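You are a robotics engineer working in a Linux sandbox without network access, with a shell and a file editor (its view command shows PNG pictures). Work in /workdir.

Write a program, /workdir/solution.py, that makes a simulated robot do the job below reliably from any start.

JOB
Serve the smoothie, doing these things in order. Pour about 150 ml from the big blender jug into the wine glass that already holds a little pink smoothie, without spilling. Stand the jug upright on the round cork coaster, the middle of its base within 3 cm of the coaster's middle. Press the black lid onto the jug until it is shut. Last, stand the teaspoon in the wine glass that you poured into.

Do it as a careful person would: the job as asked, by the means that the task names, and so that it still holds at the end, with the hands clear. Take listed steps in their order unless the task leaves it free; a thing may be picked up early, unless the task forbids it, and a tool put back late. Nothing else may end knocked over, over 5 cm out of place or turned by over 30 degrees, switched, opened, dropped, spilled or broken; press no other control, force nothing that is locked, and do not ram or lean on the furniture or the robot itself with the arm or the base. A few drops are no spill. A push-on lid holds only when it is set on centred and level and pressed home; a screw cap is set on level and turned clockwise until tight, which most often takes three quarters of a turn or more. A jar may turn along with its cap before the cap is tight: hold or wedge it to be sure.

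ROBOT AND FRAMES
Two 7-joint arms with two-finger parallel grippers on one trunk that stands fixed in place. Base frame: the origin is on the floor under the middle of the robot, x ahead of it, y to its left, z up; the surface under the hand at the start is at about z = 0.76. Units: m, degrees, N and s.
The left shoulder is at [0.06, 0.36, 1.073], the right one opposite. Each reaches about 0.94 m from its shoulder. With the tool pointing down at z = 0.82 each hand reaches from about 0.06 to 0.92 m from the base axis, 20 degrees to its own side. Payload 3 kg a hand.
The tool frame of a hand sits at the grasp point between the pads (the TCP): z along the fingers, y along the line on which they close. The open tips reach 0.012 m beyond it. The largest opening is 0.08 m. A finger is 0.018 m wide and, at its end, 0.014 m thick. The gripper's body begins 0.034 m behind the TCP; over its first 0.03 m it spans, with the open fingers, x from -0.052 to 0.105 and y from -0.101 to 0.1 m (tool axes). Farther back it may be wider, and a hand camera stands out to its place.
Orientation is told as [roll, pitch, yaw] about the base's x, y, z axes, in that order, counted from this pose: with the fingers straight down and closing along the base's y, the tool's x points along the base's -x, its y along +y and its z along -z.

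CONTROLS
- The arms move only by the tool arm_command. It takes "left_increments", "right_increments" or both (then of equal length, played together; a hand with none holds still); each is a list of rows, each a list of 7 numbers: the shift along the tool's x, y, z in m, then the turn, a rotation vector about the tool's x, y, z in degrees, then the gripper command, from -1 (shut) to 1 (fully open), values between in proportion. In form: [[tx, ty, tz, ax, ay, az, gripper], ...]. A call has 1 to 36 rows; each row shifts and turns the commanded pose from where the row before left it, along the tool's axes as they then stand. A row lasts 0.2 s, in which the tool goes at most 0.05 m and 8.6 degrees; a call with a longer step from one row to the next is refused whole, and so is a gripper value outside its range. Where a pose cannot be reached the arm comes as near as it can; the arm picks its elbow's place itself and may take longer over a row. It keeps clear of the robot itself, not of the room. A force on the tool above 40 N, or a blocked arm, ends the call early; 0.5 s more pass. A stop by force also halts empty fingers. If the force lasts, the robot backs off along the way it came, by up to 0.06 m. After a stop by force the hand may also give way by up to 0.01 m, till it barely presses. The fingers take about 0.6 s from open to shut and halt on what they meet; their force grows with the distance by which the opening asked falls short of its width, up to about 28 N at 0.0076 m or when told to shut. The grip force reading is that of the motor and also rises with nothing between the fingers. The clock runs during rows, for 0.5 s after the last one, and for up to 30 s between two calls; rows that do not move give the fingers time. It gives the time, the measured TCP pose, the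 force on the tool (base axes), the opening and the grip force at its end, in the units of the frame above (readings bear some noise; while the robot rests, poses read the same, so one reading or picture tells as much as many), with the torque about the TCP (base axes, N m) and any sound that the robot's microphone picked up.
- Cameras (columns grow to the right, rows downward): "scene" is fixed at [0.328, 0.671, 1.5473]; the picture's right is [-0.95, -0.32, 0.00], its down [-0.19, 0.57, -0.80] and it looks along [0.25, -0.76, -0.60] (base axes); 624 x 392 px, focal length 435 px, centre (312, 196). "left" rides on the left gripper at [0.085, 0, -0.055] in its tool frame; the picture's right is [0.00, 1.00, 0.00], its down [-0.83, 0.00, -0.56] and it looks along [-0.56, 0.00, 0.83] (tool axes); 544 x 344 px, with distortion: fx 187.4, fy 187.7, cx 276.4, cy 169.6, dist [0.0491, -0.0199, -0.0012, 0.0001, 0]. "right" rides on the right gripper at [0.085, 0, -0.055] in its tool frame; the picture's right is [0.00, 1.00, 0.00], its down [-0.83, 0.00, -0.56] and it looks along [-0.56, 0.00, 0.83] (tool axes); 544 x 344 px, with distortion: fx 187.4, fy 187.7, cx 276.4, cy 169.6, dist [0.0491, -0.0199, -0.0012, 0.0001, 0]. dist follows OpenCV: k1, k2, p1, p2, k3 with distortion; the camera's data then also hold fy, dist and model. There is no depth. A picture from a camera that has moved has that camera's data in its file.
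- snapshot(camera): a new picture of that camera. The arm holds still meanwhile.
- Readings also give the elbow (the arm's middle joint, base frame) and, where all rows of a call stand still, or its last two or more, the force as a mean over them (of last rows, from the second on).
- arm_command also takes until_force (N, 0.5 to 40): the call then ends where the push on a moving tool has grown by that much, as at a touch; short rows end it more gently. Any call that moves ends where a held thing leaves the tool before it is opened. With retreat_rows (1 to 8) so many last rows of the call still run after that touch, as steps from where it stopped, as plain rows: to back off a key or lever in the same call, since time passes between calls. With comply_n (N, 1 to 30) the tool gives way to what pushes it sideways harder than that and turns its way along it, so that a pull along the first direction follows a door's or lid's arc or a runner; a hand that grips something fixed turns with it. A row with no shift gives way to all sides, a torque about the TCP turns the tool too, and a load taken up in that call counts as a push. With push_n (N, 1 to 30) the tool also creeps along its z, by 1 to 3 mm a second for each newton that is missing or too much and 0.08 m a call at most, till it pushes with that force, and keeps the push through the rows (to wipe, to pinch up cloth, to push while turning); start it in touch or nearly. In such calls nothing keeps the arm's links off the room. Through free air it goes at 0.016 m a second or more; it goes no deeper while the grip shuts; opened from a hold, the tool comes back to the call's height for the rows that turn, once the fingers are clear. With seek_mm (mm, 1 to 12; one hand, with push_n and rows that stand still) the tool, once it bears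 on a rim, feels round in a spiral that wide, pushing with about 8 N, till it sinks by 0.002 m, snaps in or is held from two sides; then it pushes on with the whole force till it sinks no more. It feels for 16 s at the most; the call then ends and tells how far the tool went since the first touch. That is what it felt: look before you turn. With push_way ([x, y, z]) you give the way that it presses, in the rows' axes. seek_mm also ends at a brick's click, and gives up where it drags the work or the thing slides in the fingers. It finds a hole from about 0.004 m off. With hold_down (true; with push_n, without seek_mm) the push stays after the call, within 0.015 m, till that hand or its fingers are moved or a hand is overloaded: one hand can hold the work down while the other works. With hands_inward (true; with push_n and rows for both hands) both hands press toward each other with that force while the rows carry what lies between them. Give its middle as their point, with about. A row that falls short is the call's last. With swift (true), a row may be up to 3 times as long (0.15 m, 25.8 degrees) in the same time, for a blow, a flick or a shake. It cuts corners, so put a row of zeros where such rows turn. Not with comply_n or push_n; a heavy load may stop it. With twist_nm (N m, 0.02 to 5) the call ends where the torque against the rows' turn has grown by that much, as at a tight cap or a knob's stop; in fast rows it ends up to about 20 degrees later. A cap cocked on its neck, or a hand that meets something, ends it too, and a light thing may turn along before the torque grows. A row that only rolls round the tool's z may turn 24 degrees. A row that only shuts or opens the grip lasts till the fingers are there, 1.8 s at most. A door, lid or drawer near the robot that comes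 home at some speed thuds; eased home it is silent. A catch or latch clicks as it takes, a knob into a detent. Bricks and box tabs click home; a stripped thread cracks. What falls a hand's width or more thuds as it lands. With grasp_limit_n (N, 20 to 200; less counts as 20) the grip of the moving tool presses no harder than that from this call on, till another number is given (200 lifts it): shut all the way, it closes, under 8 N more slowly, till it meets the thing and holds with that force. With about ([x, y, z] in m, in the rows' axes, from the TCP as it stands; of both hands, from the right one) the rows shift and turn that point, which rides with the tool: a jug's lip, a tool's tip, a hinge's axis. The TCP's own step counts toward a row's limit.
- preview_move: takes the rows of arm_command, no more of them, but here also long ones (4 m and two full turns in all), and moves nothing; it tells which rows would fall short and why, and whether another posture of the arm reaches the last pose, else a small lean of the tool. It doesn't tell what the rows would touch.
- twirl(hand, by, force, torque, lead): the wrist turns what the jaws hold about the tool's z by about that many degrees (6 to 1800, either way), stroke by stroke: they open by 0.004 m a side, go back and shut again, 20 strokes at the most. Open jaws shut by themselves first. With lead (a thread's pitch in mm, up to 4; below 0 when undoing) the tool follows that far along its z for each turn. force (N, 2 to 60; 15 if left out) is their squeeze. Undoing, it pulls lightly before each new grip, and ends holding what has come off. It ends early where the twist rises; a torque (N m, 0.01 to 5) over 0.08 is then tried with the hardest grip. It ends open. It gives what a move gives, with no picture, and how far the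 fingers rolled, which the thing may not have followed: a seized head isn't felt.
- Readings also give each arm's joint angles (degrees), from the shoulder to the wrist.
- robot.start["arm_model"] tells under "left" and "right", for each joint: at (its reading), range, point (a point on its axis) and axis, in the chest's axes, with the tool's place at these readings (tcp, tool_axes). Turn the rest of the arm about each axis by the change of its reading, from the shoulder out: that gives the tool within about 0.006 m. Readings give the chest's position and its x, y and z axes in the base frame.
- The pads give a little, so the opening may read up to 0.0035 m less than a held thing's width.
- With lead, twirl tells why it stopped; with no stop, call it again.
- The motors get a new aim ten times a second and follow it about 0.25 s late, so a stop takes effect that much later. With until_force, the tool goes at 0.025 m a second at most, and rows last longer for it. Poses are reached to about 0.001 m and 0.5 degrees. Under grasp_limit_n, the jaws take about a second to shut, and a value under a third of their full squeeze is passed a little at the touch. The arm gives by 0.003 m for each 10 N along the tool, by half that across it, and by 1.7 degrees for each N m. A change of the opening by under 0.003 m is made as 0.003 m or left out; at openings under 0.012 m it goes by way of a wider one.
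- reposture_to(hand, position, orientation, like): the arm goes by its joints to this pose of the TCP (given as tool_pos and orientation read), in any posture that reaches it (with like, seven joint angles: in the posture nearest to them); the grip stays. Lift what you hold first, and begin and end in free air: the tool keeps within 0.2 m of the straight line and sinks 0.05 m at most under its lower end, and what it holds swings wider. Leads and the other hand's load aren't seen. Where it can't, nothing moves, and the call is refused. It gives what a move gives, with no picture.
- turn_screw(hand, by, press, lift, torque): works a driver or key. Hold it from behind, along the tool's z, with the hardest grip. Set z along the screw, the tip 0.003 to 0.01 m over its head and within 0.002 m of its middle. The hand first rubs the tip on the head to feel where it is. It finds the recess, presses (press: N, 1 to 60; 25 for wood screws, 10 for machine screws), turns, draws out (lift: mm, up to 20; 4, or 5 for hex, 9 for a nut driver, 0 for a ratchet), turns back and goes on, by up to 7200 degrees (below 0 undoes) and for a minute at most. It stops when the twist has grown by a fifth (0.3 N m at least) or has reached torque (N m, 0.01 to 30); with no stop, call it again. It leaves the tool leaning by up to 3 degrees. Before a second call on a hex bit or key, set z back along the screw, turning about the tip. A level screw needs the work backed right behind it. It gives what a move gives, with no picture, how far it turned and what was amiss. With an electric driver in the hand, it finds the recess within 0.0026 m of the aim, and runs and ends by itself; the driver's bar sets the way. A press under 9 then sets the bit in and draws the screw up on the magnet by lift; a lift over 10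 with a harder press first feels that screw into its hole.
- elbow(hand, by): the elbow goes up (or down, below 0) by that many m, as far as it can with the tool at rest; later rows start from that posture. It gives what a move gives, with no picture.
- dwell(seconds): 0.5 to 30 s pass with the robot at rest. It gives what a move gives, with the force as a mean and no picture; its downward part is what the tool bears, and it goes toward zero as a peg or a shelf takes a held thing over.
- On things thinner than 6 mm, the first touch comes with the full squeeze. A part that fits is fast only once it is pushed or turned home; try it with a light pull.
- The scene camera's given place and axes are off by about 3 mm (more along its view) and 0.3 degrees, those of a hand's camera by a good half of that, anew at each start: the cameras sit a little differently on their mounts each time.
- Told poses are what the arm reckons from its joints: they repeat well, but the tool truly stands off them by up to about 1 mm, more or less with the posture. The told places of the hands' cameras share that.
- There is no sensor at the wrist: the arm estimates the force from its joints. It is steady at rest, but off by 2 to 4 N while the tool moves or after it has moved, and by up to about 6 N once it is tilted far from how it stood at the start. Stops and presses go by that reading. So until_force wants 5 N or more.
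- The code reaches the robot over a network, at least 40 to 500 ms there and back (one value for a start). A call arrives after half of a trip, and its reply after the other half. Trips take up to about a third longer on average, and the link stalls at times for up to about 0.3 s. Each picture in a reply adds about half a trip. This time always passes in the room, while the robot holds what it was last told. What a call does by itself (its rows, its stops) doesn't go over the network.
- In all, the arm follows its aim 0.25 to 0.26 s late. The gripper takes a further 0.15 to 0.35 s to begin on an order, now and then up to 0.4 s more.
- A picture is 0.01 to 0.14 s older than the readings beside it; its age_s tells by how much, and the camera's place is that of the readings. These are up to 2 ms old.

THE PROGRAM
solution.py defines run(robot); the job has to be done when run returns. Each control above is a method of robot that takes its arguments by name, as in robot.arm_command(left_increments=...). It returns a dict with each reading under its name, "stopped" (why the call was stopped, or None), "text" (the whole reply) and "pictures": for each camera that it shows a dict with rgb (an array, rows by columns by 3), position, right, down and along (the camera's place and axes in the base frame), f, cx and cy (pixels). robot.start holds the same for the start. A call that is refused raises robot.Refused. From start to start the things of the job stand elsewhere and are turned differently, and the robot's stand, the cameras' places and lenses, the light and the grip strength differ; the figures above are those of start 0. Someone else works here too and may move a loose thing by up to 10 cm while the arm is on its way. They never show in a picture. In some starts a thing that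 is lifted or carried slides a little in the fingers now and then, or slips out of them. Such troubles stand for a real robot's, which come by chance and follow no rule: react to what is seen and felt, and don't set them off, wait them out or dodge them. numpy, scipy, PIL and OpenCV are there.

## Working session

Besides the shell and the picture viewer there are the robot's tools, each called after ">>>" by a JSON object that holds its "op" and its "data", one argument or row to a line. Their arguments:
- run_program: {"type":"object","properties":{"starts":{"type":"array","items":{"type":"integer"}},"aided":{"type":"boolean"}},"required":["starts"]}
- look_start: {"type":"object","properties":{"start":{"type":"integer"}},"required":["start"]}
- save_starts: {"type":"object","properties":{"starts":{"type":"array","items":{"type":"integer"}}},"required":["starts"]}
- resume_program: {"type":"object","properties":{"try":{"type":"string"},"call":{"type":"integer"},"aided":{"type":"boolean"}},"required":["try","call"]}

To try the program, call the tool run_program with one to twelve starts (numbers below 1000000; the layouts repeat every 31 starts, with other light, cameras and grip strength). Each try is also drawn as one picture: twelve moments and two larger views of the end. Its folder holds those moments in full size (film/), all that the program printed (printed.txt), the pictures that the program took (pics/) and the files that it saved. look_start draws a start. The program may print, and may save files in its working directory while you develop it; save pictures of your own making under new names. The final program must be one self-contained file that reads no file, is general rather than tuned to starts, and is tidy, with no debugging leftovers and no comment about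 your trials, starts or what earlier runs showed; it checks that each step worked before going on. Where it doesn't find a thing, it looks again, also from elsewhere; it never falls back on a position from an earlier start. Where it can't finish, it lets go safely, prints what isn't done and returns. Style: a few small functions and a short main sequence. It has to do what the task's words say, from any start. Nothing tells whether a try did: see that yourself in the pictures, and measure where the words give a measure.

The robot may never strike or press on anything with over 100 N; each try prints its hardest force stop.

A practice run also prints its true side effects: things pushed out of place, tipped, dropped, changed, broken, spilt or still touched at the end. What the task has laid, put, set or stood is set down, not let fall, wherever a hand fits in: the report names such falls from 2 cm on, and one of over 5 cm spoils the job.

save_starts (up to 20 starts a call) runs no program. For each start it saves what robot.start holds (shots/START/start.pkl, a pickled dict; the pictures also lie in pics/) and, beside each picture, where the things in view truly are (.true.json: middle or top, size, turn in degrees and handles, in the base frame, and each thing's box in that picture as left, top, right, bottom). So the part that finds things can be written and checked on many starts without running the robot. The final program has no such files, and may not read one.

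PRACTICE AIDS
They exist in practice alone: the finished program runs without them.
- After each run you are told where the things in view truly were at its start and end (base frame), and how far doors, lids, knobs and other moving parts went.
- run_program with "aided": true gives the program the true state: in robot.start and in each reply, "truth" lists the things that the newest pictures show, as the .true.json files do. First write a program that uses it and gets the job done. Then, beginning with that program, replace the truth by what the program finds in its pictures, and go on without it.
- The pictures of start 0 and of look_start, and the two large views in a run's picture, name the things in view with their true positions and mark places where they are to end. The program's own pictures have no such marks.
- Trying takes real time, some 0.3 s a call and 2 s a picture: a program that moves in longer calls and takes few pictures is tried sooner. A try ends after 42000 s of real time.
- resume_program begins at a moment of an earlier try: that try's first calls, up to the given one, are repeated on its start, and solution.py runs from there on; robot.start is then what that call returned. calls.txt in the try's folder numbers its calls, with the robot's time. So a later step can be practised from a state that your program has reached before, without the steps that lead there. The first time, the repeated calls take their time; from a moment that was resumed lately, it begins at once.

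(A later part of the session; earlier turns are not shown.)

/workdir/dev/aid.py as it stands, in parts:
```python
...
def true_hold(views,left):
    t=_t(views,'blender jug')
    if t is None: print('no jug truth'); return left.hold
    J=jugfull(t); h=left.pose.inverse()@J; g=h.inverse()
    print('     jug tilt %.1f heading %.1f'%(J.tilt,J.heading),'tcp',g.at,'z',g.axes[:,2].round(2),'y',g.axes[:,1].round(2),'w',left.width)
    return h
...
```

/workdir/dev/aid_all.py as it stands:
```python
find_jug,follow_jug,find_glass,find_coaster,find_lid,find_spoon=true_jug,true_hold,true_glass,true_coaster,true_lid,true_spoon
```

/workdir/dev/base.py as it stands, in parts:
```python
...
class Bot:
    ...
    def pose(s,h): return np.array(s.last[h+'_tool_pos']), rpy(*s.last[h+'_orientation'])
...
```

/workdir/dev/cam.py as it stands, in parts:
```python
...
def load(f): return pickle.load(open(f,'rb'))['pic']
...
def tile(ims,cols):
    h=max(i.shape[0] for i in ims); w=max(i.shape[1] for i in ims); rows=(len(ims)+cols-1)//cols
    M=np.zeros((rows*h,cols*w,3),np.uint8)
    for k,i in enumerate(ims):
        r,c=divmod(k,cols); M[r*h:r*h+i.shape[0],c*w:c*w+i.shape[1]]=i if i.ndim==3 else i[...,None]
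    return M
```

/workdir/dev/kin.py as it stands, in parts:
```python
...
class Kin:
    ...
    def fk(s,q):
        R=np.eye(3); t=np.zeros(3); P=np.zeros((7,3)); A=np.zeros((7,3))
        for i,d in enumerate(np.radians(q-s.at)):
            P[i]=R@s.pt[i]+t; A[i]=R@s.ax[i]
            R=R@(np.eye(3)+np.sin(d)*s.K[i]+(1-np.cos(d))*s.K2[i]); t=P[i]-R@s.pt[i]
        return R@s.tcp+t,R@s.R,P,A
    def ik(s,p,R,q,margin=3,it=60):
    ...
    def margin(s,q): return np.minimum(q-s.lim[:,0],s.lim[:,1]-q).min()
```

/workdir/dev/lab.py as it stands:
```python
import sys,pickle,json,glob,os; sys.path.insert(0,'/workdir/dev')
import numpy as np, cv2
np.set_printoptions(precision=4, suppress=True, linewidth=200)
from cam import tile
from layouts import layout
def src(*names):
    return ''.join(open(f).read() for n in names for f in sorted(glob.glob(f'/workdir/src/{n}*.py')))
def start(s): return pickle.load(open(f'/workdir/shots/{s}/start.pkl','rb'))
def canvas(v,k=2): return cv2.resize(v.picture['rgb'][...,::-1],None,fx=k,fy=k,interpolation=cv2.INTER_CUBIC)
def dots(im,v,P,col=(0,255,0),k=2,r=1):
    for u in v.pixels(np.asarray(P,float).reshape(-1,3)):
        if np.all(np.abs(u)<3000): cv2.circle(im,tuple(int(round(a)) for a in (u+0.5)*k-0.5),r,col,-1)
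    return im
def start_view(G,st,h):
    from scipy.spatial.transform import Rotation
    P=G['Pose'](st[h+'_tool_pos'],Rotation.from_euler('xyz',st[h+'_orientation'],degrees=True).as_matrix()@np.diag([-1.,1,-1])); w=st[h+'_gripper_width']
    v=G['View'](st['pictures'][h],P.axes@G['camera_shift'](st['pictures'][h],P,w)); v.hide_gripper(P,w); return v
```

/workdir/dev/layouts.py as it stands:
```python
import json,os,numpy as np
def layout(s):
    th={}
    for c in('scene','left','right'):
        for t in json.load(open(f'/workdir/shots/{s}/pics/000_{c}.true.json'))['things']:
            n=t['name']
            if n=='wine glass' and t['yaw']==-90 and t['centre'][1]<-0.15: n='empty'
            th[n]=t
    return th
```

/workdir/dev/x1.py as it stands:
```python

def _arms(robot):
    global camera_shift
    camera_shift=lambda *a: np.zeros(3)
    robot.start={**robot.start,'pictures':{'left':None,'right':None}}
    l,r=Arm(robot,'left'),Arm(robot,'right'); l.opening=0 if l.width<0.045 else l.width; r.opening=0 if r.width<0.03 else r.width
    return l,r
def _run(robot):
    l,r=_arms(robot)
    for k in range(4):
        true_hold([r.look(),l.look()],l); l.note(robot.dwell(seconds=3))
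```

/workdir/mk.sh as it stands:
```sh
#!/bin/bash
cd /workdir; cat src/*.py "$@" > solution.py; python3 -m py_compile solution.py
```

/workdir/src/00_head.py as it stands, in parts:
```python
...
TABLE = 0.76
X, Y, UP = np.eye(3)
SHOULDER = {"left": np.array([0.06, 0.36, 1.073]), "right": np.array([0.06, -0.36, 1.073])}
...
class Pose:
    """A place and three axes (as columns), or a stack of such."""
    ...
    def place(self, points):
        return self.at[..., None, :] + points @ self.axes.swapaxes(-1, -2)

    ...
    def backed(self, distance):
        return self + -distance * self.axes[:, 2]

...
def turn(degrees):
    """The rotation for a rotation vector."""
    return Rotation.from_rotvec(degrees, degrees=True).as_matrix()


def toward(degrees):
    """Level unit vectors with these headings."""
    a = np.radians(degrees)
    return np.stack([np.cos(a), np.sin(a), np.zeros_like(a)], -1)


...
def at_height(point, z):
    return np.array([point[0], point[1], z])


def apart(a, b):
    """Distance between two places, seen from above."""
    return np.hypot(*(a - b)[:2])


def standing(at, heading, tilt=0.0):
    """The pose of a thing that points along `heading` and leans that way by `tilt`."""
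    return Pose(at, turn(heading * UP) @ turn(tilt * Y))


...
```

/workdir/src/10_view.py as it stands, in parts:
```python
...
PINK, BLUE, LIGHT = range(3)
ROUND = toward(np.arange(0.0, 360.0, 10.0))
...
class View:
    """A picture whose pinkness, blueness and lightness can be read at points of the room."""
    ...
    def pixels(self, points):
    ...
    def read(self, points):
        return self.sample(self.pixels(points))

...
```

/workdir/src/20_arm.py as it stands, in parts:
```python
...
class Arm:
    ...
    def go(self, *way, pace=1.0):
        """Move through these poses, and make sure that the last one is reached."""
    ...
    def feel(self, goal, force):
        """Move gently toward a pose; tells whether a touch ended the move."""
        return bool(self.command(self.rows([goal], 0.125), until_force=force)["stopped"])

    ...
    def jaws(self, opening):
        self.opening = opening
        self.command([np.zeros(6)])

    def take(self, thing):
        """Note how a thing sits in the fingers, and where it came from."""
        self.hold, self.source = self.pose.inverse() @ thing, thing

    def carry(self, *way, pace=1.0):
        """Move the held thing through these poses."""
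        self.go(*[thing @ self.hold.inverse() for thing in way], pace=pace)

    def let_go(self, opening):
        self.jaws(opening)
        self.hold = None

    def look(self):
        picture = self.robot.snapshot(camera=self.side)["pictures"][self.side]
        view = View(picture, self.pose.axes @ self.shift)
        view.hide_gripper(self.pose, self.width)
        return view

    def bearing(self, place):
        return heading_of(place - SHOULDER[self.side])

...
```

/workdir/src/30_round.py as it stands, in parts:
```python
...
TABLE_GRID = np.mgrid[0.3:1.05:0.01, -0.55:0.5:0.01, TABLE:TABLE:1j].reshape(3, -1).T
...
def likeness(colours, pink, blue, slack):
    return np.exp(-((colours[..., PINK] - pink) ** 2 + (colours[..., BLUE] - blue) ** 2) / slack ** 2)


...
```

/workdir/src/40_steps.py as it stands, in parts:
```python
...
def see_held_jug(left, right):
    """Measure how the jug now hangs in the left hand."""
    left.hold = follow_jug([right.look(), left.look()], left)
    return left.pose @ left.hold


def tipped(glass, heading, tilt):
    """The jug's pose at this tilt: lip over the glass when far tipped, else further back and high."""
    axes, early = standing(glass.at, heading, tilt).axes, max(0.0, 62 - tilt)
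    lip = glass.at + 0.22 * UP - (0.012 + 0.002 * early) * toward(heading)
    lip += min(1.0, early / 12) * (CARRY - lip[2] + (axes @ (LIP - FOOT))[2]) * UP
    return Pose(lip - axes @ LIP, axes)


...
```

```bash
cd /workdir && cat dev/kin.py dev/p2.py dev/p3.py; python3 - <<'EOF'
import pickle
st=pickle.load(open('shots/0/start.pkl','rb'))
for j in st['arm_model']['left']['joints'] if isinstance(st['arm_model']['left'],dict) and 'joints' in st['arm_model']['left'] else [st['arm_model']['left']]: print(j)
EOF
```

```text
import numpy as np, pickle
from scipy.spatial.transform import Rotation as Rot
def skew(a): return np.array([[0,-a[2],a[1]],[a[2],0,-a[0]],[-a[1],a[0],0]])
class Kin:
    def __init__(s,start,h):
        m=start['arm_model'][h]; c=np.array(start['chest position'])
        s.at=np.array(m['at']); s.lim=np.array(m['range']); s.pt=np.array(m['point'])+c
        s.ax=np.array(m['axis']); s.ax/=np.linalg.norm(s.ax,axis=1)[:,None]
        s.tcp=np.array(m['tcp'])+c; s.R=np.array(m['tool_axes']).T
        s.K=[skew(a) for a in s.ax]; s.K2=[k@k for k in s.K]
    def fk(s,q):
        R=np.eye(3); t=np.zeros(3); P=np.zeros((7,3)); A=np.zeros((7,3))
        for i,d in enumerate(np.radians(q-s.at)):
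            P[i]=R@s.pt[i]+t; A[i]=R@s.ax[i]
            R=R@(np.eye(3)+np.sin(d)*s.K[i]+(1-np.cos(d))*s.K2[i]); t=P[i]-R@s.pt[i]
        return R@s.tcp+t,R@s.R,P,A
    def ik(s,p,R,q,margin=3,it=60):
        q=np.array(q,float); lo,hi=s.lim[:,0]+margin,s.lim[:,1]-margin
        for k in range(it):
            x,X,P,A=s.fk(q)
            e=np.r_[p-x,0.3*Rot.from_matrix(R@X.T).as_rotvec()]
            if np.linalg.norm(e)<3e-4: return q
            J=np.r_[np.cross(A,x-P).T,0.3*A.T]
            for _ in range(3):
                dq=np.degrees(J.T@np.linalg.solve(J@J.T+4e-4*np.eye(6),e))
                bad=((q<=lo)&(dq<0))|((q>=hi)&(dq>0))
                if not bad.any(): break
                J[:,bad]=0
            q=np.clip(q+dq*min(1,25/(np.abs(dq).max()+1e-9)),lo,hi)
        return None
    def margin(s,q): return np.minimum(q-s.lim[:,0],s.lim[:,1]-q).min()
from lab import *
exec(open('/workdir/dev/base.py').read()); exec(open('/workdir/dev/ex.py').read())
from kin import Kin
st=start(0); KL=Kin(st,'left'); KR=Kin(st,'right')
SL=np.array([0.06,0.36,1.073]); SR=SL*[1,-1,1]
z=unit([0.40,0.91,0.11]); y=np.array([0.91,-0.41,0.08]); y=unit(y-z*(y@z)); Rp=np.c_[np.cross(y,z),y,z]; pp=np.array([-0.12,0.002,0.154])
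def hd(v): return np.degrees(np.arctan2(v[1],v[0]))
def spheres(K,q):
    p,R,P,A=K.fk(q); W=p-R[:,2]*0.207
    # wrist centre: closest point of axis 5 to axis 6
    t=np.linalg.lstsq(np.c_[A[4],-A[5]],P[5]-P[4],rcond=None)[0]; C=P[4]+t[0]*A[4]
    S=[(*(P[3]+(C-P[3])*a),0.07) for a in np.linspace(0,1,6)]+[(*W,0.055),(*(p-R[:,2]*0.14),0.05)]
    S+=[(*(p+R@[0,yy,-0.07]),0.035) for yy in(-0.07,0,0.07)]+[(*(p+R@[0.085,0,-0.06]),0.03),(*(p+R@[0,0.04,-0.01]),0.02),(*(p+R@[0,-0.04,-0.01]),0.02)]
    return np.array(S)
def gap(a,b): return (np.linalg.norm(a[:,None,:3]-b[None,:,:3],axis=2)-a[:,None,3]-b[None,:,3]).min()
def pour(G,h,t):
    Rj=Rz(h)@Ry(t); lip=G+[0,0,0.22]-0.012*Rz(h)[:,0]; A=lip-Rj@[0.069,0,0.225]; return A+Rj@pp,Rj@Rp
if __name__=='__main__':
  G=np.array([0.847,0.157,0.76]); q=KL.ik(*pour(G,-31,76),[50,30,-20,100,-90,70,-60]); print(q)
  for cam,tg in (((0.73,-0.03,1.0),[0,0,0.2]),((0.77,-0.12,1.05),[-0.05,0.03,0.2]),((0.82,-0.085,1.03),[-0.04,0.02,0.22])):
    r=KR.ik(*lookpose(np.array(cam),G+tg,(-1,0,0)),[10,40,0,80,60,60,0]); print(cam,r,gap(spheres(KL,q),spheres(KR,r)))
  for s in (2,12,1,21,15,27,4,10,7):
    G=np.array(layout(s)['wine glass']['centre'])-[0,0,0.1]; b=hd(G-SL); d=np.hypot(*(G-SL)[:2])
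    for rel in (-30,-20,-10):
        h=b+rel; qs=[KL.ik(*pour(G,h,t),[40-b,30,-20,100,-90,70,10-t]) for t in (55,85)]
        out=[]
        for bear in (-55,-70):
            cam=G+0.25*Rz(h+bear)[:,0]+[0,0,0.29]; tg=G-0.04*Rz(h)[:,0]+[0,0,0.22]; a=tg-cam
            r=KR.ik(*lookpose(cam,tg,np.cross([0,0,1],a)),[10,40,0,80,60,60,0])
            out.append((None if r is None else r.round(0),None if r is None or qs[1] is None else round(gap(spheres(KL,qs[1]),spheres(KR,r)),3)))
        print(s,'d %.2f'%d,rel,'h %.0f'%h,[None if q is None else q.round(0) for q in qs][1],qs[0] is not None,out)
from p2 import *
def down(at,h=0,tip=0): return np.array(at,float),Rz(h)@Ry(180-tip)
print('handover')
for H in ((0.5,-0.05,1.15),(0.52,0.0,1.12),(0.55,0,1.15)):
  for h in (50,70,90):
    for g in (45,60):
        p,R=down(H,h,g); r=KR.ik(p,R,[10,-10,10,110,20,50,0]); end=p+R@[-0.063,0,0.011]; out=[]
        for ex in (0,45):
            RL=down(end,h,g-90-ex)[1]; q=KL.ik(end,RL,[0,0,10,90,10,90,80])
            out.append((None if q is None else (q.round(0),round(gap(spheres(KL,q),spheres(KR,r)),3))))
        print(H,h,g,r.round(0),out)
{'at': [15.5, -4.69, 5.09, 97.49, 0.44, 87.18, 20.54], 'range': [[-164.0, 164.0], [-99.0, 99.0], [-164.0, 164.0], [6.0, 174.0], [-164.0, 164.0], [-33.0, 179.0], [-209.0, 119.0]], 'point': [[0.06, 0.36, 0.0], [0.06, 0.36, 0.0], [0.0351, 0.3669, 0.3149], [0.1121, 0.338, 0.3217], [0.4748, 0.2013, 0.3852], [0.4748, 0.2013, 0.3852], [0.5572, 0.1704, 0.2782]], 'axis': [[0.0, 0.0, -1.0], [0.2672, 0.9636, 0.0], [0.0787, -0.0218, -0.9967], [0.3514, 0.9362, 0.0073], [-0.9352, 0.3506, 0.0492], [0.351, 0.9364, -0.0004], [0.0001, 0.0003, 1.0]], 'slides': [False, False, False, False, False, False, False], 'tcp': [0.5572, 0.1704, 0.1782], 'tool_axes': [[-1.0, 0.0002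, 0.0001], [0.0002, 1.0, -0.0003], [-0.0001, -0.0003, -1.0]]}
```

```bash
cd /workdir/dev && cat > p5.py <<'EOF'
from lab import *
exec(src('00'))
from kin import Kin
st=start(0); K=Kin(st,'left')
def grip(phi,beta,depth,h): return Pose([-0.119, depth, h], turn(-beta * UP) @ turn(-phi * Y) @ np.c_[UP, X, Y])
JAM,PINCH=grip(40,16,0.002,0.145),grip(5,17,0.003,0.145)
EDGE = np.array([0.047, 0, 0])
def leaning(place, heading, tilt):
    axes = standing(place, heading, tilt).axes
    return Pose(place + EDGE[0] * toward(heading) - axes @ EDGE, axes)
for reach in (0.4,0.45,0.5,0.55,0.6,0.65,0.7,0.75,0.8):
    b=-35; place=at_height(SHOULDER['left']+reach*toward(b),TABLE); out=''
    for rel in range(-70,61,10):
        h=b+rel; poses=[(standing(place,h)@JAM).backed(0.07),standing(place,h)@JAM,standing(place,h)@PINCH,leaning(place,h,52)@PINCH,leaning(place+0.235*UP,h,55)@PINCH]
        q=np.array([43-b,20,-17,120,-90,76,10.]); m=99; low=9
        for P in poses:
            q=K.ik(P.at,P.axes,q,margin=1)
            if q is None: break
            m=min(m,K.margin(q)); low=min(low,K.fk(q)[2][3][2])
        out+=' %4s'%('--' if q is None else '%.0f'%m)
    print('%.2f'%reach,out)
print('    ',''.join(' %4d'%r for r in range(-70,61,10)))
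EOF
python3 p5.py
```

```text
0.40    --   --   --   --   --    1    7   15   22   30   39   47   48   42
0.45    --   --   --   --   --    7   13   21   28   37   46   55   47   40
0.50    --   --    1    1    6   14   20   27   35   44   54   51   43   32
0.55     1    1    5    7   13   20   27   34   43   52   53   45   33   --
0.60     1    1   10   15   20   27   35   42   51   54   46   --   --   --
0.65     1    1   11   24   28   35   43   50   50   31   --   --   --   --
0.70     1    1   12   28   36   43   51   45   --   --   --   --   --   --
0.75     1    1   14   30   45   48   33   --   --   --   --   --   --   --
0.80     1   --   15   31   43   --   --   --   --   --   --   --   --   --
       -70  -60  -50  -40  -30  -20  -10    0   10   20   30   40   50   60
```

```bash
cd /workdir/dev && cat > t_wood.py <<'EOF'
from lab import *
G={}; exec(src('00','10','20','30'),G); globals().update(G)
ims=[]
for s in (8,16,33):
    st=start(s); vs=[start_view(G,st,'left'),start_view(G,st,'right'),View(st['pictures']['scene'])]
    for v in vs:
        c=v.read(TABLE_GRID[None])[0]; ok=~np.isnan(c[:,0])
        mid=v.read(np.mgrid[0.45:0.8:0.02,-0.2:0.2:0.02,TABLE:TABLE:1j].reshape(3,-1).T[None])[0]; wood=np.nanmedian(mid,0); print(s,wood,np.nanpercentile(np.abs(mid-wood),70,axis=0))
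        d=np.hypot(v.colours[...,0]-wood[0],v.colours[...,1]-wood[1])
        im=canvas(v,1); m=(d<0.045); im2=im.copy(); im2[m]=(0.5*im2[m]+[0,100,0]).astype(np.uint8)
        ims.append(cv2.resize(im2,(544,344)))
cv2.imwrite('../v/a.png',np.vstack([np.hstack(ims[i:i+3]) for i in range(0,9,3)]))
EOF
python3 t_wood.py
```

```text
8 [-0.0273 -0.1999  5.9083] [0.0284 0.0602 0.1034]
8 [-0.0088 -0.1615  5.892 ] [0.0604 0.0732 0.1089]
8 [-0.0334 -0.1831  5.9456] [0.0336 0.0838 0.1398]
16 [-0.0372 -0.2131  6.0436] [0.0121 0.0097 0.0547]
16 [-0.0334 -0.2108  5.858 ] [0.018  0.0179 0.0658]
16 [-0.03   -0.2149  5.9605] [0.015  0.0117 0.0539]
33 [-0.0452 -0.1867  5.8528] [0.0314 0.0541 0.1376]
33 [-0.0348 -0.1933  5.8786] [0.0458 0.0984 0.0912]
33 [-0.0181 -0.1652  5.7988] [0.0365 0.0625 0.1424]
```

View /workdir/v/a.png

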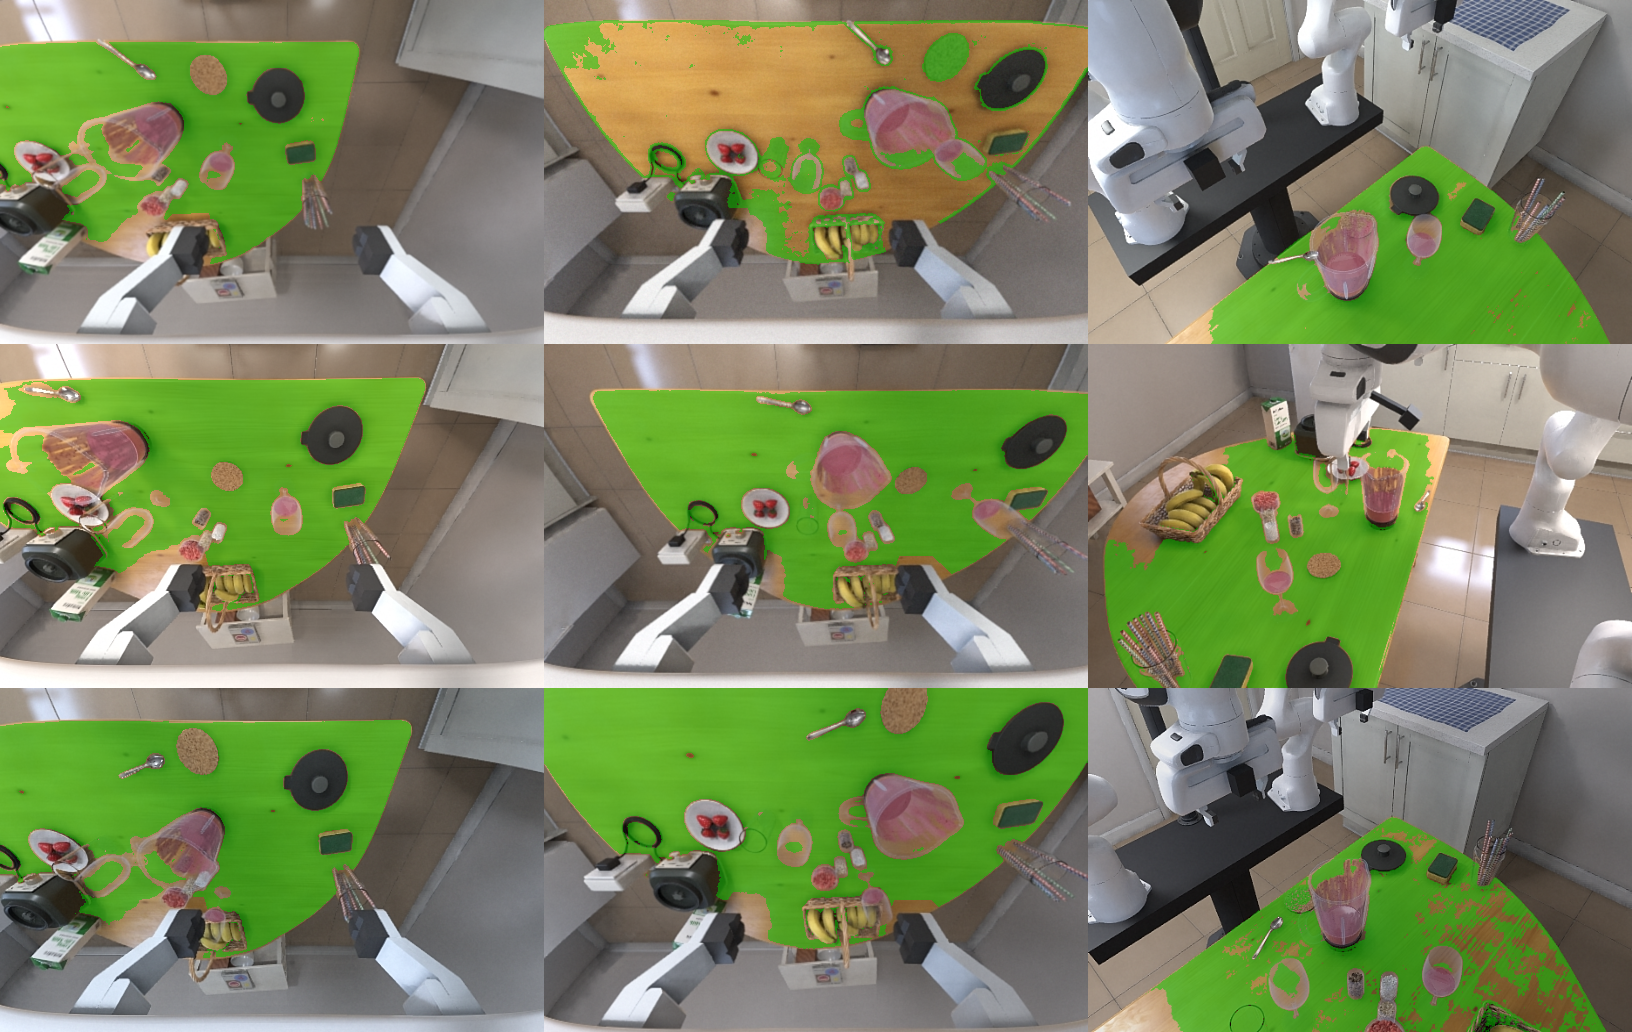

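```bash
cd /workdir && cat > dev/x4.py <<'EOF'

def side_grip(roll, skew): return Pose([-0.119, 0.003, 0.145], turn(-skew * UP) @ turn(-roll * Y) @ np.c_[UP, X, Y])
JAM, PINCH = side_grip(40, 16), side_grip(5, 19)
EDGE = np.array([0.047, 0, 0])
def leaning(stand, tilt):
    axes = stand.axes @ turn(tilt * Y)
    return Pose(stand.at + (stand.axes - axes) @ EDGE, axes)
def peek(left, right, stand):
    j = left.pose @ true_hold([right.look()], left)
    print('     edge', j.place(EDGE[None])[0] - stand.place(EDGE[None])[0], left.force, left.robot.last['left_moment'])
    return j
def land(left, right, stand, tilt):
    for height in (0.06, 0.015):
        left.carry(leaning(stand + height * UP, tilt), pace=0.5)
        left.hold = true_hold([right.look()], left)
    left.feel(left.pose + -0.04 * UP, 7)
    peek(left, right, stand)
    stand = Pose(at_height(stand.at, (left.pose @ left.hold).place(EDGE[None])[0, 2]), stand.axes)
    print('     stand z', stand.at)
    if tilt:
      for part in np.linspace(tilt, 0, 13)[1:].reshape(3, 4):
        left.carry(*[leaning(stand, t) for t in part], pace=0.4)
        peek(left, right, stand)
    left.jaws(0.04)
    left.let_go(0.06)
    left.go(left.pose.backed(0.07), pace=0.4)
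    j = find_jug([right.look()])
    print('JUG OFF', j.at - stand.at, j.heading - stand.heading)
    return j
def _run(robot):
    left, right = _arms(robot)
    glass=standing(np.array([0.681,0.086,TABLE]),0); coaster=np.array([0.476,0.061,TABLE+0.006])
    jug = see_held_jug(left, right)
    stand = standing(np.array([0.56,-0.03,TABLE]), -28)
    left.carry(stand + 0.06*UP, pace=0.5)
    left.hold = true_hold([right.look()], left)
    jug = land(left, right, stand, 0)
    left.go((jug @ PINCH).backed(0.06))
    left.feel(jug @ PINCH, 10)
    left.jaws(0)
    left.take(jug)
    peek(left, right, jug)
    for part in np.linspace(0, 54, 13)[1:].reshape(3, 4):
        left.carry(*[leaning(jug, t) for t in part], pace=0.4)
        peek(left, right, jug)
    left.carry(leaning(jug + 0.03*UP, 56), leaning(jug + 0.235*UP, 60), pace=0.5)
    peek(left, right, jug)
    heading = left.bearing(glass.at) + np.interp(left.reach(glass.at), [0.85, 0.95], [-20, -32])
    left.hold = true_hold([right.look()], left)
    left.carry(tipped(glass, heading, 60) + 0.05*UP, pace=0.5)
    for t in (60, 64):
        left.carry(tipped(glass, heading, t), pace=0.5)
        peek(left, right, jug)
EOF
./mk.sh dev/log.py dev/aid.py dev/aid_all.py dev/x1.py dev/x4.py
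```

```text
(no output)
```

>>> {"op": "resume_program", "data": {
  "try": "023_start8",
  "call": 26,
  "aided": true
}}

```text
start 8: the program ran to its end; ended at 82 s after 28 calls; force stops 0; side effects: jug tipped; jug is still touched; picture: runs/025_start8/film.png
truly, at the start (base frame, m): blender jug middle [0.591, -0.114, 0.873], turned 90.0 degrees; wine glass middle [0.681, 0.086, 0.86], turned 106.0 degrees; coaster middle [0.476, 0.061, 0.763], turned 4.0 degrees; teaspoon middle [0.44, -0.14, 0.767], turned 54.0 degrees; wine glass middle [0.725, -0.295, 0.86], turned -90.0 degrees
truly, at the end (base frame, m): blender jug middle [0.636, -0.084, 0.951], turned -35.0 degrees; wine glass middle [0.681, 0.086, 0.86], turned 106.0 degrees; coaster middle [0.476, 0.061, 0.763], turned 4.0 degrees; teaspoon middle [0.44, -0.14, 0.767], turned 54.0 degrees; wine glass middle [0.725, -0.295, 0.86], turned -90.0 degrees; shot glass of chia seeds middle [0.778, -0.158, 0.798], turned -90.0 degrees; shot glass of sesame seeds middle [0.841, -0.113, 0.798], turned -90.0 degrees; shot glass of hemp seeds middle [0.878, -0.166, 0.798], turned -90.0 degrees; tall glass middle [0.72, -0.395, 0.835], turned -90.0 degrees; dish of goji berries middle [0.915, -0.22, 0.797], turned -90.0 degrees; blender lid middle [0.528, 0.242, 0.782], turned -90.0 degrees
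62, 0.0261, 0.9058] q [56, 34, 8, 119, -79, 100, -20] F [-0.8, -3.4, -1.6] w 0.0602 0.1  
   18  70.3 jaws>command l 1 p [0.4563, 0.026, 0.9058] q [56, 34, 8, 119, -79, 100, -20] F [-0.3, -4.2, -1.8] w 0.0198 21.7  
     jug tilt 0.1 heading -30.3 tcp [-0.1187  0.002   0.1454] z [ 0.32  0.95 -0.  ] y [ 0.94 -0.32  0.09] w 0.0198
     edge [-0.0002 -0.0006  0.0001] [-0.3 -4.2 -1.8] [-0.02, -0.17, 0.1]
   20  72.9 carry>go>command l 8 p [0.5018, -0.001, 0.9497] q [53, 31, 8, 113, -80, 96, -46] F [0.8, -3.4, -5.0] w 0.0198 22.2  
     jug tilt 18.0 heading -31.2 tcp [-0.1189  0.0018  0.1457] z [ 0.31  0.95 -0.02] y [ 0.95 -0.3   0.1 ] w 0.0198
     edge [ 0.0001 -0.0001 -0.0005] [ 0.8 -3.4 -5. ] [-0.06, -0.17, 0.16]
   22  75.5 carry>go>command l 8 p [0.5585, -0.0331, 0.9752] q [50, 35, 8, 100, -78, 93, -73] F [1.0, -4.0, -1.5] w 0.0198 22.4  
     jug tilt 36.2 heading -32.2 tcp [-0.1175  0.0019  0.146 ] z [ 0.3   0.95 -0.03] y [ 0.95 -0.3   0.1 ] w 0.0198
     edge [-0.0012  0.0006 -0.0003] [ 1.  -4.  -1.5] [-0.05, -0.25, 0.13]
   24  78.1 carry>go>command l 8 p [0.6168, -0.0663, 0.9793] q [48, 46, 8, 79, -75, 94, -100] F [1.8, -4.2, -2.3] w 0.0198 22.3  
     jug tilt 53.9 heading -32.8 tcp [-0.1185  0.0025  0.1458] z [ 0.29  0.95 -0.04] y [ 0.95 -0.29  0.1 ] w 0.0198
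     edge [-0.0006  0.001  -0.0008] [ 1.8 -4.2 -2.3] [-0.09, -0.01, 0.07]
   26  80.0 carry>go>command l 13 p [0.6266, -0.0723, 1.0448] q [48, 43, 8, 75, -75, 97, -109] F [0.5, -3.2, -18.1] w 0.0194 22.4  
   27  81.0 carry>go>command l 9 p [0.6265, -0.0726, 1.0446] q [48, 43, 8, 75, -75, 97, -109] F [0.3, -3.1, -18.4] w 0.0194 21.9  
   28  81.9 carry>go>command l 9 p [0.6265, -0.0725, 1.0447] q [48, 43, 8, 75, -75, 97, -109] F [0.3, -3.0, -18.5] w 0.0194 21.9  
FAILED Failed("the left hand can't reach where it should")
Traceback (most recent call last):
  File "solution.py", line 664, in run
    try: _run(Spy(robot))
         ~~~~^^^^^^^^^^^^
  File "solution.py", line 760, in _run
    left.carry(leaning(jug + 0.03*UP, 56), leaning(jug + 0.235*UP, 60), pace=0.5)
    ~~~~~~~~~~^^^^^^^^^^^^^^^^^^^^^^^^^^^^^^^^^^^^^^^^^^^^^^^^^^^^^^^^^^^^^^^^^^^
  File "solution.py", line 285, in carry
    self.go(*[thing @ self.hold.inverse() for thing in way], pace=pace)
    ~~~~~~~^^^^^^^^^^^^^^^^^^^^^^^^^^^^^^^^^^^^^^^^^^^^^^^^^^^^^^^^^^^^
  File "solution.py", line 238, in go
    raise Failed(f"the {self.side} hand can't reach where it should")
<run_path>.Failed: the left hand can't reach where it should
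```

```bash
cd /workdir; cat runs/025*/printed.txt | cut -c1-200 | sed 's/>go>command//'
```

```text
shift left [0. 0. 0.]
shift right [0. 0. 0.]
     jug tilt 9.0 heading -64.4 tcp [-0.1193 -0.0013  0.1487] z [0.17 0.98 0.1 ] y [ 0.66 -0.19  0.72] w 0.0382
    3  52.2 carry l 10 p [0.4539, 0.0252, 0.9687] q [61, 32, 4, 113, -71, 110, 15] F [1.6, -3.7, -19.8] w 0.0401 22.2  
    4  53.1 carry l 1 p [0.4539, 0.0248, 0.9688] q [61, 33, 4, 113, -72, 112, 15] F [0.9, -3.3, -17.9] w 0.0401 22.0  
     jug tilt 4.0 heading -27.9 tcp [-0.1191  0.      0.1495] z [0.17 0.97 0.16] y [ 0.62 -0.23  0.75] w 0.0401
    6  54.5 land>carry l 2 p [0.4549, 0.0257, 0.9692] q [62, 35, 3, 112, -73, 114, 18] F [0.5, -3.5, -17.1] w 0.0403 21.9  
     jug tilt 2.0 heading -32.0 tcp [-0.1189 -0.0009  0.1489] z [0.1  0.98 0.2 ] y [ 0.63 -0.21  0.75] w 0.0403
    8  56.1 land>carry l 3 p [0.4543, 0.0251, 0.9236] q [62, 44, 2, 105, -70, 116, 20] F [0.0, -4.4, -18.3] w 0.0403 22.1  
     jug tilt 0.8 heading -30.5 tcp [-0.1194 -0.0004  0.1483] z [0.06 0.98 0.18] y [ 0.64 -0.18  0.75] w 0.0403
   10  58.2 land>feel>command l 9 p [0.4547, 0.0259, 0.909] q [62, 46, 2, 104, -70, 116, 22] F [0.2, -3.6, -16.7] w 0.0403 21.7 STOP stopped in row 5 (left hand): the force on the tool changed by as m
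     jug tilt 1.0 heading -30.1 tcp [-0.1189  0.0003  0.1488] z [0.06 0.98 0.18] y [ 0.64 -0.18  0.75] w 0.0403
     edge [-0.0018 -0.0036  0.0008] [  0.2  -3.6 -16.7] [0.83, 1.2, 0.17]
     stand z [ 0.56   -0.03    0.7619]
   12  59.4 land>jaws>command l 1 p [0.4546, 0.0259, 0.909] q [62, 46, 2, 104, -70, 116, 22] F [0.1, -3.6, -16.5] w 0.0403 21.9  
   13  61.4 land>let_go>jaws>command l 1 p [0.4542, 0.0249, 0.9083] q [62, 46, 2, 104, -70, 116, 22] F [-0.4, -4.3, -1.8] w 0.0602 0.0  
   14  63.1 land l 5 p [0.4165, -0.0315, 0.8943] q [67, 52, 4, 94, -67, 121, 20] F [0.0, -3.3, -3.0] w 0.0602 0.0  
JUG OFF [-0.0022 -0.0055 -0.0014] -1.999999999999993
   16  65.2 go>command l 6 p [0.4111, -0.0134, 0.9054] q [60, 36, 11, 115, -75, 105, -21] F [0.8, -3.1, -2.0] w 0.0602 0.0  
   17  68.5 feel>command l 13 p [0.4562, 0.0261, 0.9058] q [56, 34, 8, 119, -79, 100, -20] F [-0.8, -3.4, -1.6] w 0.0602 0.1  
   18  70.3 jaws>command l 1 p [0.4563, 0.026, 0.9058] q [56, 34, 8, 119, -79, 100, -20] F [-0.3, -4.2, -1.8] w 0.0198 21.7  
     jug tilt 0.1 heading -30.3 tcp [-0.1187  0.002   0.1454] z [ 0.32  0.95 -0.  ] y [ 0.94 -0.32  0.09] w 0.0198
     edge [-0.0002 -0.0006  0.0001] [-0.3 -4.2 -1.8] [-0.02, -0.17, 0.1]
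   20  72.9 carry l 8 p [0.5018, -0.001, 0.9497] q [53, 31, 8, 113, -80, 96, -46] F [0.8, -3.4, -5.0] w 0.0198 22.2  
     jug tilt 18.0 heading -31.2 tcp [-0.1189  0.0018  0.1457] z [ 0.31  0.95 -0.02] y [ 0.95 -0.3   0.1 ] w 0.0198
     edge [ 0.0001 -0.0001 -0.0005] [ 0.8 -3.4 -5. ] [-0.06, -0.17, 0.16]
   22  75.5 carry l 8 p [0.5585, -0.0331, 0.9752] q [50, 35, 8, 100, -78, 93, -73] F [1.0, -4.0, -1.5] w 0.0198 22.4  
     jug tilt 36.2 heading -32.2 tcp [-0.1175  0.0019  0.146 ] z [ 0.3   0.95 -0.03] y [ 0.95 -0.3   0.1 ] w 0.0198
     edge [-0.0012  0.0006 -0.0003] [ 1.  -4.  -1.5] [-0.05, -0.25, 0.13]
   24  78.1 carry l 8 p [0.6168, -0.0663, 0.9793] q [48, 46, 8, 79, -75, 94, -100] F [1.8, -4.2, -2.3] w 0.0198 22.3  
     jug tilt 53.9 heading -32.8 tcp [-0.1185  0.0025  0.1458] z [ 0.29  0.95 -0.04] y [ 0.95 -0.29  0.1 ] w 0.0198
     edge [-0.0006  0.001  -0.0008] [ 1.8 -4.2 -2.3] [-0.09, -0.01, 0.07]
   26  80.0 carry l 13 p [0.6266, -0.0723, 1.0448] q [48, 43, 8, 75, -75, 97, -109] F [0.5, -3.2, -18.1] w 0.0194 22.4  
   27  81.0 carry l 9 p [0.6265, -0.0726, 1.0446] q [48, 43, 8, 75, -75, 97, -109] F [0.3, -3.1, -18.4] w 0.0194 21.9  
   28  81.9 carry l 9 p [0.6265, -0.0725, 1.0447] q [48, 43, 8, 75, -75, 97, -109] F [0.3, -3.0, -18.5] w 0.0194 21.9  
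FAILED Failed("the left hand can't reach where it should")
Traceback (most recent call last):
  File "solution.py", line 664, in run
    try: _run(Spy(robot))
         ~~~~^^^^^^^^^^^^
  File "solution.py", line 760, in _run
    left.carry(leaning(jug + 0.03*UP, 56), leaning(jug + 0.235*UP, 60), pace=0.5)
    ~~~~~~~~~~^^^^^^^^^^^^^^^^^^^^^^^^^^^^^^^^^^^^^^^^^^^^^^^^^^^^^^^^^^^^^^^^^^^
  File "solution.py", line 285, in carry
    self.go(*[thing @ self.hold.inverse() for thing in way], pace=pace)
    ~~~~~~~^^^^^^^^^^^^^^^^^^^^^^^^^^^^^^^^^^^^^^^^^^^^^^^^^^^^^^^^^^^^
  File "solution.py", line 238, in go
    raise Failed(f"the {self.side} hand can't reach where it should")
<run_path>.Failed: the left hand can't reach where it should
```

```bash
cd /workdir/dev && cat > plan1.py <<'EOF'
EDGE = np.array([0.047, 0, 0])
def leaning(stand, tilt):
    axes = stand.axes @ turn(tilt * Y)
    return Pose(stand.at + (stand.axes - axes) @ EDGE, axes)

def room_map(view):
    table = view.read(TABLE_GRID[None])[0]
    wood = np.median(table[table[:, BLUE] < np.nanpercentile(table[:, BLUE], 25)], 0)
    bare = (likeness(view.colours, wood[PINK], wood[BLUE], 0.045) > 0.37).astype(np.uint8)
    bare = cv2.morphologyEx(bare, cv2.MORPH_CLOSE, np.ones((3, 3), np.uint8))
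    return cv2.distanceTransform(bare, cv2.DIST_L2, 3)

def room(view, points):
    if not hasattr(view, 'rm'): view.rm = room_map(view)
    px = cv2.remap(view.rm, view.pixels(points), None, cv2.INTER_LINEAR)
    return px * ((points - view.eye) @ view.axes[:, 2]) / view.picture["f"]

SWEEP = np.array([[x, y, z] for x in np.linspace(0.12, 0.24, 5) for y in np.linspace(-0.06, 0.06, 5) for z in (0.55 * x + 0.01, 0.18)] + [0.035 * r for r in ROUND[::6]])

def handy(place):
    d = place - SHOULDER['left']; reach = np.hypot(d[..., 0], d[..., 1])
    return np.degrees(np.arctan2(d[..., 1], d[..., 0])) + np.interp(reach, [0.4, 0.6, 0.8], [25, -8, -35]), np.interp(reach, [0.63, 0.8], [27, 8])

def tipping_place(views, near, glass):
    places = np.r_[near[None], np.mgrid[0.42:0.68:0.02, -0.2:0.2:0.02, TABLE:TABLE:1j].reshape(3, -1).T]
    places, share = np.repeat(places, 9, 0), np.tile(np.linspace(-1, 1, 9), len(places))
    middle, slack = handy(places)
    stands = Pose(places, turn((middle + share * slack)[:, None] * UP))
    points = stands.place(SWEEP)
    free = np.max([room(v, points) for v in views], 0)
    free[np.hypot(*(points - near).T[:2]).T < 0.085] = 1
    free = np.minimum(free, np.hypot(*(points - glass).T[:2]).T - 0.04)
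    free = np.minimum(free, points[..., 1] + 0.33)
    free = free.min(1)
    moved = np.hypot(*(places - near).T[:2])
    score = np.minimum(free, 0.03) - 0.003 * share ** 2 - 0.007 * (moved > 0) - 0.005 * moved
    k = score.argmax()
    return Pose(stands.at[k], stands.axes[k]), free[k], share[k], free[:9].max()
EOF
cat > t_plan.py <<'EOF'
from lab import *
import time
G={}; exec(src('00','10','20','30')+open('plan1.py').read(),G); globals().update(G)
ims=[]
for s in range(31):
    st=start(s); vs=[start_view(G,st,'left'),start_view(G,st,'right')]; L=layout(s)
    J=at_height(L['blender jug']['centre'],TABLE)+0.031*Y; Gl=at_height(L['wine glass']['centre'],TABLE); C=at_height(L['coaster']['centre'],TABLE)
    t0=time.time(); out=[]
    im=canvas(vs[1],1)
    for near,col in ((J,(255,0,0)),(C,(0,0,255))):
        P,f,sh,f0=tipping_place(vs,near,Gl); out.append('%s h %4.0f moved %.2f free %.3f share %5.2f (in place %.3f)'%(P.at[:2].round(2),P.heading,apart(P.at,near),f,sh,f0))
        dots(im,vs[1],P.place(SWEEP),col,1)
    print(s,*out,'%.2fs'%(time.time()-t0)); ims.append(im[:260,100:])
cv2.imwrite('../v/a.png',np.vstack([np.hstack(ims[i:i+4]) for i in range(0,16,4)]))
cv2.imwrite('../v/b.png',np.vstack([np.hstack((ims+ims)[i:i+4]) for i in range(16,32,4)]))
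EOF
python3 t_plan.py
```

```text
0 [0.58 0.18] h    1 moved 0.28 free 0.018 share  0.75 (in place 0.000) [0.42 0.12] h   -7 moved 0.16 free 0.033 share  0.25 (in place 0.000) 0.11s
1 [0.54 0.12] h  -38 moved 0.20 free 0.015 share -0.50 (in place 0.000) [0.5  0.16] h    7 moved 0.13 free 0.012 share  0.75 (in place 0.000) 0.09s
2 [0.6  0.18] h   -8 moved 0.20 free 0.031 share  0.50 (in place 0.000) [0.5  0.16] h    0 moved 0.16 free 0.031 share  0.50 (in place 0.008) 0.09s
3 [0.52 0.16] h   -9 moved 0.16 free 0.010 share  0.25 (in place 0.003) [ 0.46 -0.03] h  -52 moved 0.00 free 0.016 share -0.25 (in place 0.016) 0.08s
4 [0.6  0.16] h  -31 moved 0.21 free 0.032 share -0.25 (in place 0.000) [0.6  0.16] h  -31 moved 0.25 free 0.032 share -0.25 (in place 0.000) 0.08s
5 [0.46 0.02] h  -63 moved 0.20 free 0.015 share -1.00 (in place 0.000) [0.46 0.02] h  -63 moved 0.12 free 0.015 share -1.00 (in place 0.000) 0.08s
6 [0.64 0.1 ] h  -37 moved 0.28 free 0.031 share  0.00 (in place -0.067) [0.64 0.1 ] h  -37 moved 0.21 free 0.031 share  0.00 (in place 0.022) 0.07s
7 [ 0.44 -0.02] h  -22 moved 0.20 free 0.016 share  0.75 (in place 0.000) [0.5  0.12] h   -7 moved 0.05 free 0.032 share  0.50 (in place 0.009) 0.08s
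8 [0.66 0.18] h   -8 moved 0.27 free 0.014 share  0.75 (in place 0.000) [0.66 0.18] h   -8 moved 0.22 free 0.014 share  0.75 (in place 0.000) 0.07s
9 [0.54 0.16] h  -24 moved 0.17 free 0.015 share -0.25 (in place 0.000) [0.39 0.13] h   17 moved 0.00 free 0.017 share  1.00 (in place 0.017) 0.07s
10 [0.6  0.14] h   -0 moved 0.35 free 0.033 share  1.00 (in place -0.118) [0.46 0.08] h  -25 moved 0.03 free 0.030 share  0.00 (in place 0.016) 0.08s
11 [0.5  0.18] h   17 moved 0.17 free 0.012 share  1.00 (in place 0.000) [0.46 0.04] h  -59 moved 0.05 free 0.019 share -1.00 (in place 0.000) 0.07s
12 [0.5  0.04] h  -35 moved 0.14 free 0.015 share  0.00 (in place 0.001) [0.62 0.16] h   -7 moved 0.24 free 0.017 share  0.75 (in place 0.000) 0.07s
13 [0.46 0.  ] h  -13 moved 0.20 free 0.022 share  1.00 (in place 0.000) [0.6  0.18] h  -21 moved 0.11 free 0.011 share  0.00 (in place 0.000) 0.07s
14 [ 0.46 -0.04] h  -74 moved 0.20 free 0.026 share -1.00 (in place 0.000) [0.5  0.16] h    0 moved 0.17 free 0.028 share  0.50 (in place 0.000) 0.06s
15 [0.56 0.16] h   -6 moved 0.36 free 0.030 share  0.50 (in place -0.033) [0.58 0.16] h   -8 moved 0.11 free 0.031 share  0.50 (in place -0.005) 0.07s
16 [0.58 0.14] h  -39 moved 0.40 free 0.023 share -0.50 (in place -0.164) [0.48 0.06] h  -30 moved 0.18 free 0.032 share  0.00 (in place 0.000) 0.07s
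17 [0.46 0.18] h  -12 moved 0.28 free 0.030 share -0.25 (in place 0.000) [0.46 0.18] h  -12 moved 0.14 free 0.030 share -0.25 (in place 0.000) 0.08s
18 [0.64 0.18] h   -6 moved 0.28 free 0.032 share  0.75 (in place 0.000) [0.64 0.18] h   -6 moved 0.20 free 0.032 share  0.75 (in place 0.000) 0.06s
19 [ 0.64 -0.06] h  -59 moved 0.00 free 0.000 share  0.00 (in place 0.000) [0.46 0.16] h   -3 moved 0.08 free 0.010 share  0.25 (in place 0.000) 0.06s
20 [0.58 0.18] h  -12 moved 0.18 free 0.028 share  0.25 (in place 0.000) [0.58 0.18] h  -12 moved 0.14 free 0.028 share  0.25 (in place 0.008) 0.06s
21 [ 0.62 -0.05] h  -57 moved 0.00 free 0.000 share  0.00 (in place 0.000) [0.48 0.14] h   -1 moved 0.17 free 0.031 share  0.50 (in place 0.004) 0.06s
22 [0.48 0.04] h  -27 moved 0.20 free 0.019 share  0.25 (in place 0.000) [ 0.48 -0.04] h  -75 moved 0.18 free 0.018 share -1.00 (in place 0.000) 0.07s
23 [0.42 0.16] h   -6 moved 0.16 free 0.008 share  0.00 (in place 0.002) [0.41 0.05] h  -55 moved 0.00 free 0.023 share -1.00 (in place 0.023) 0.08s
24 [0.62 0.1 ] h  -22 moved 0.27 free 0.025 share  0.50 (in place -0.082) [0.62 0.1 ] h  -22 moved 0.10 free 0.028 share  0.50 (in place 0.011) 0.06s
25 [0.52 0.02] h  -67 moved 0.06 free 0.033 share -1.00 (in place 0.007) [ 0.5  -0.02] h  -59 moved 0.24 free 0.017 share -0.50 (in place 0.002) 0.07s
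26 [0.54 0.16] h  -11 moved 0.24 free 0.012 share  0.25 (in place 0.000) [0.62 0.16] h  -13 moved 0.05 free 0.026 share  0.50 (in place 0.015) 0.06s
27 [0.48 0.16] h    9 moved 0.27 free 0.021 share  0.75 (in place 0.000) [0.58 0.18] h  -19 moved 0.06 free 0.035 share  0.00 (in place 0.020) 0.07s
28 [0.64 0.01] h  -49 moved 0.00 free 0.000 share  0.00 (in place 0.000) [ 0.44 -0.04] h  -47 moved 0.02 free 0.024 share  0.00 (in place 0.017) 0.07s
29 [0.48 0.14] h  -35 moved 0.17 free 0.015 share -0.75 (in place 0.000) [0.42 0.01] h  -37 moved 0.00 free 0.000 share  0.00 (in place 0.000) 0.07s
30 [0.46 0.08] h  -52 moved 0.21 free 0.016 share -1.00 (in place 0.000) [ 0.45 -0.01] h  -69 moved 0.00 free 0.010 share -1.00 (in place 0.010) 0.06s
```

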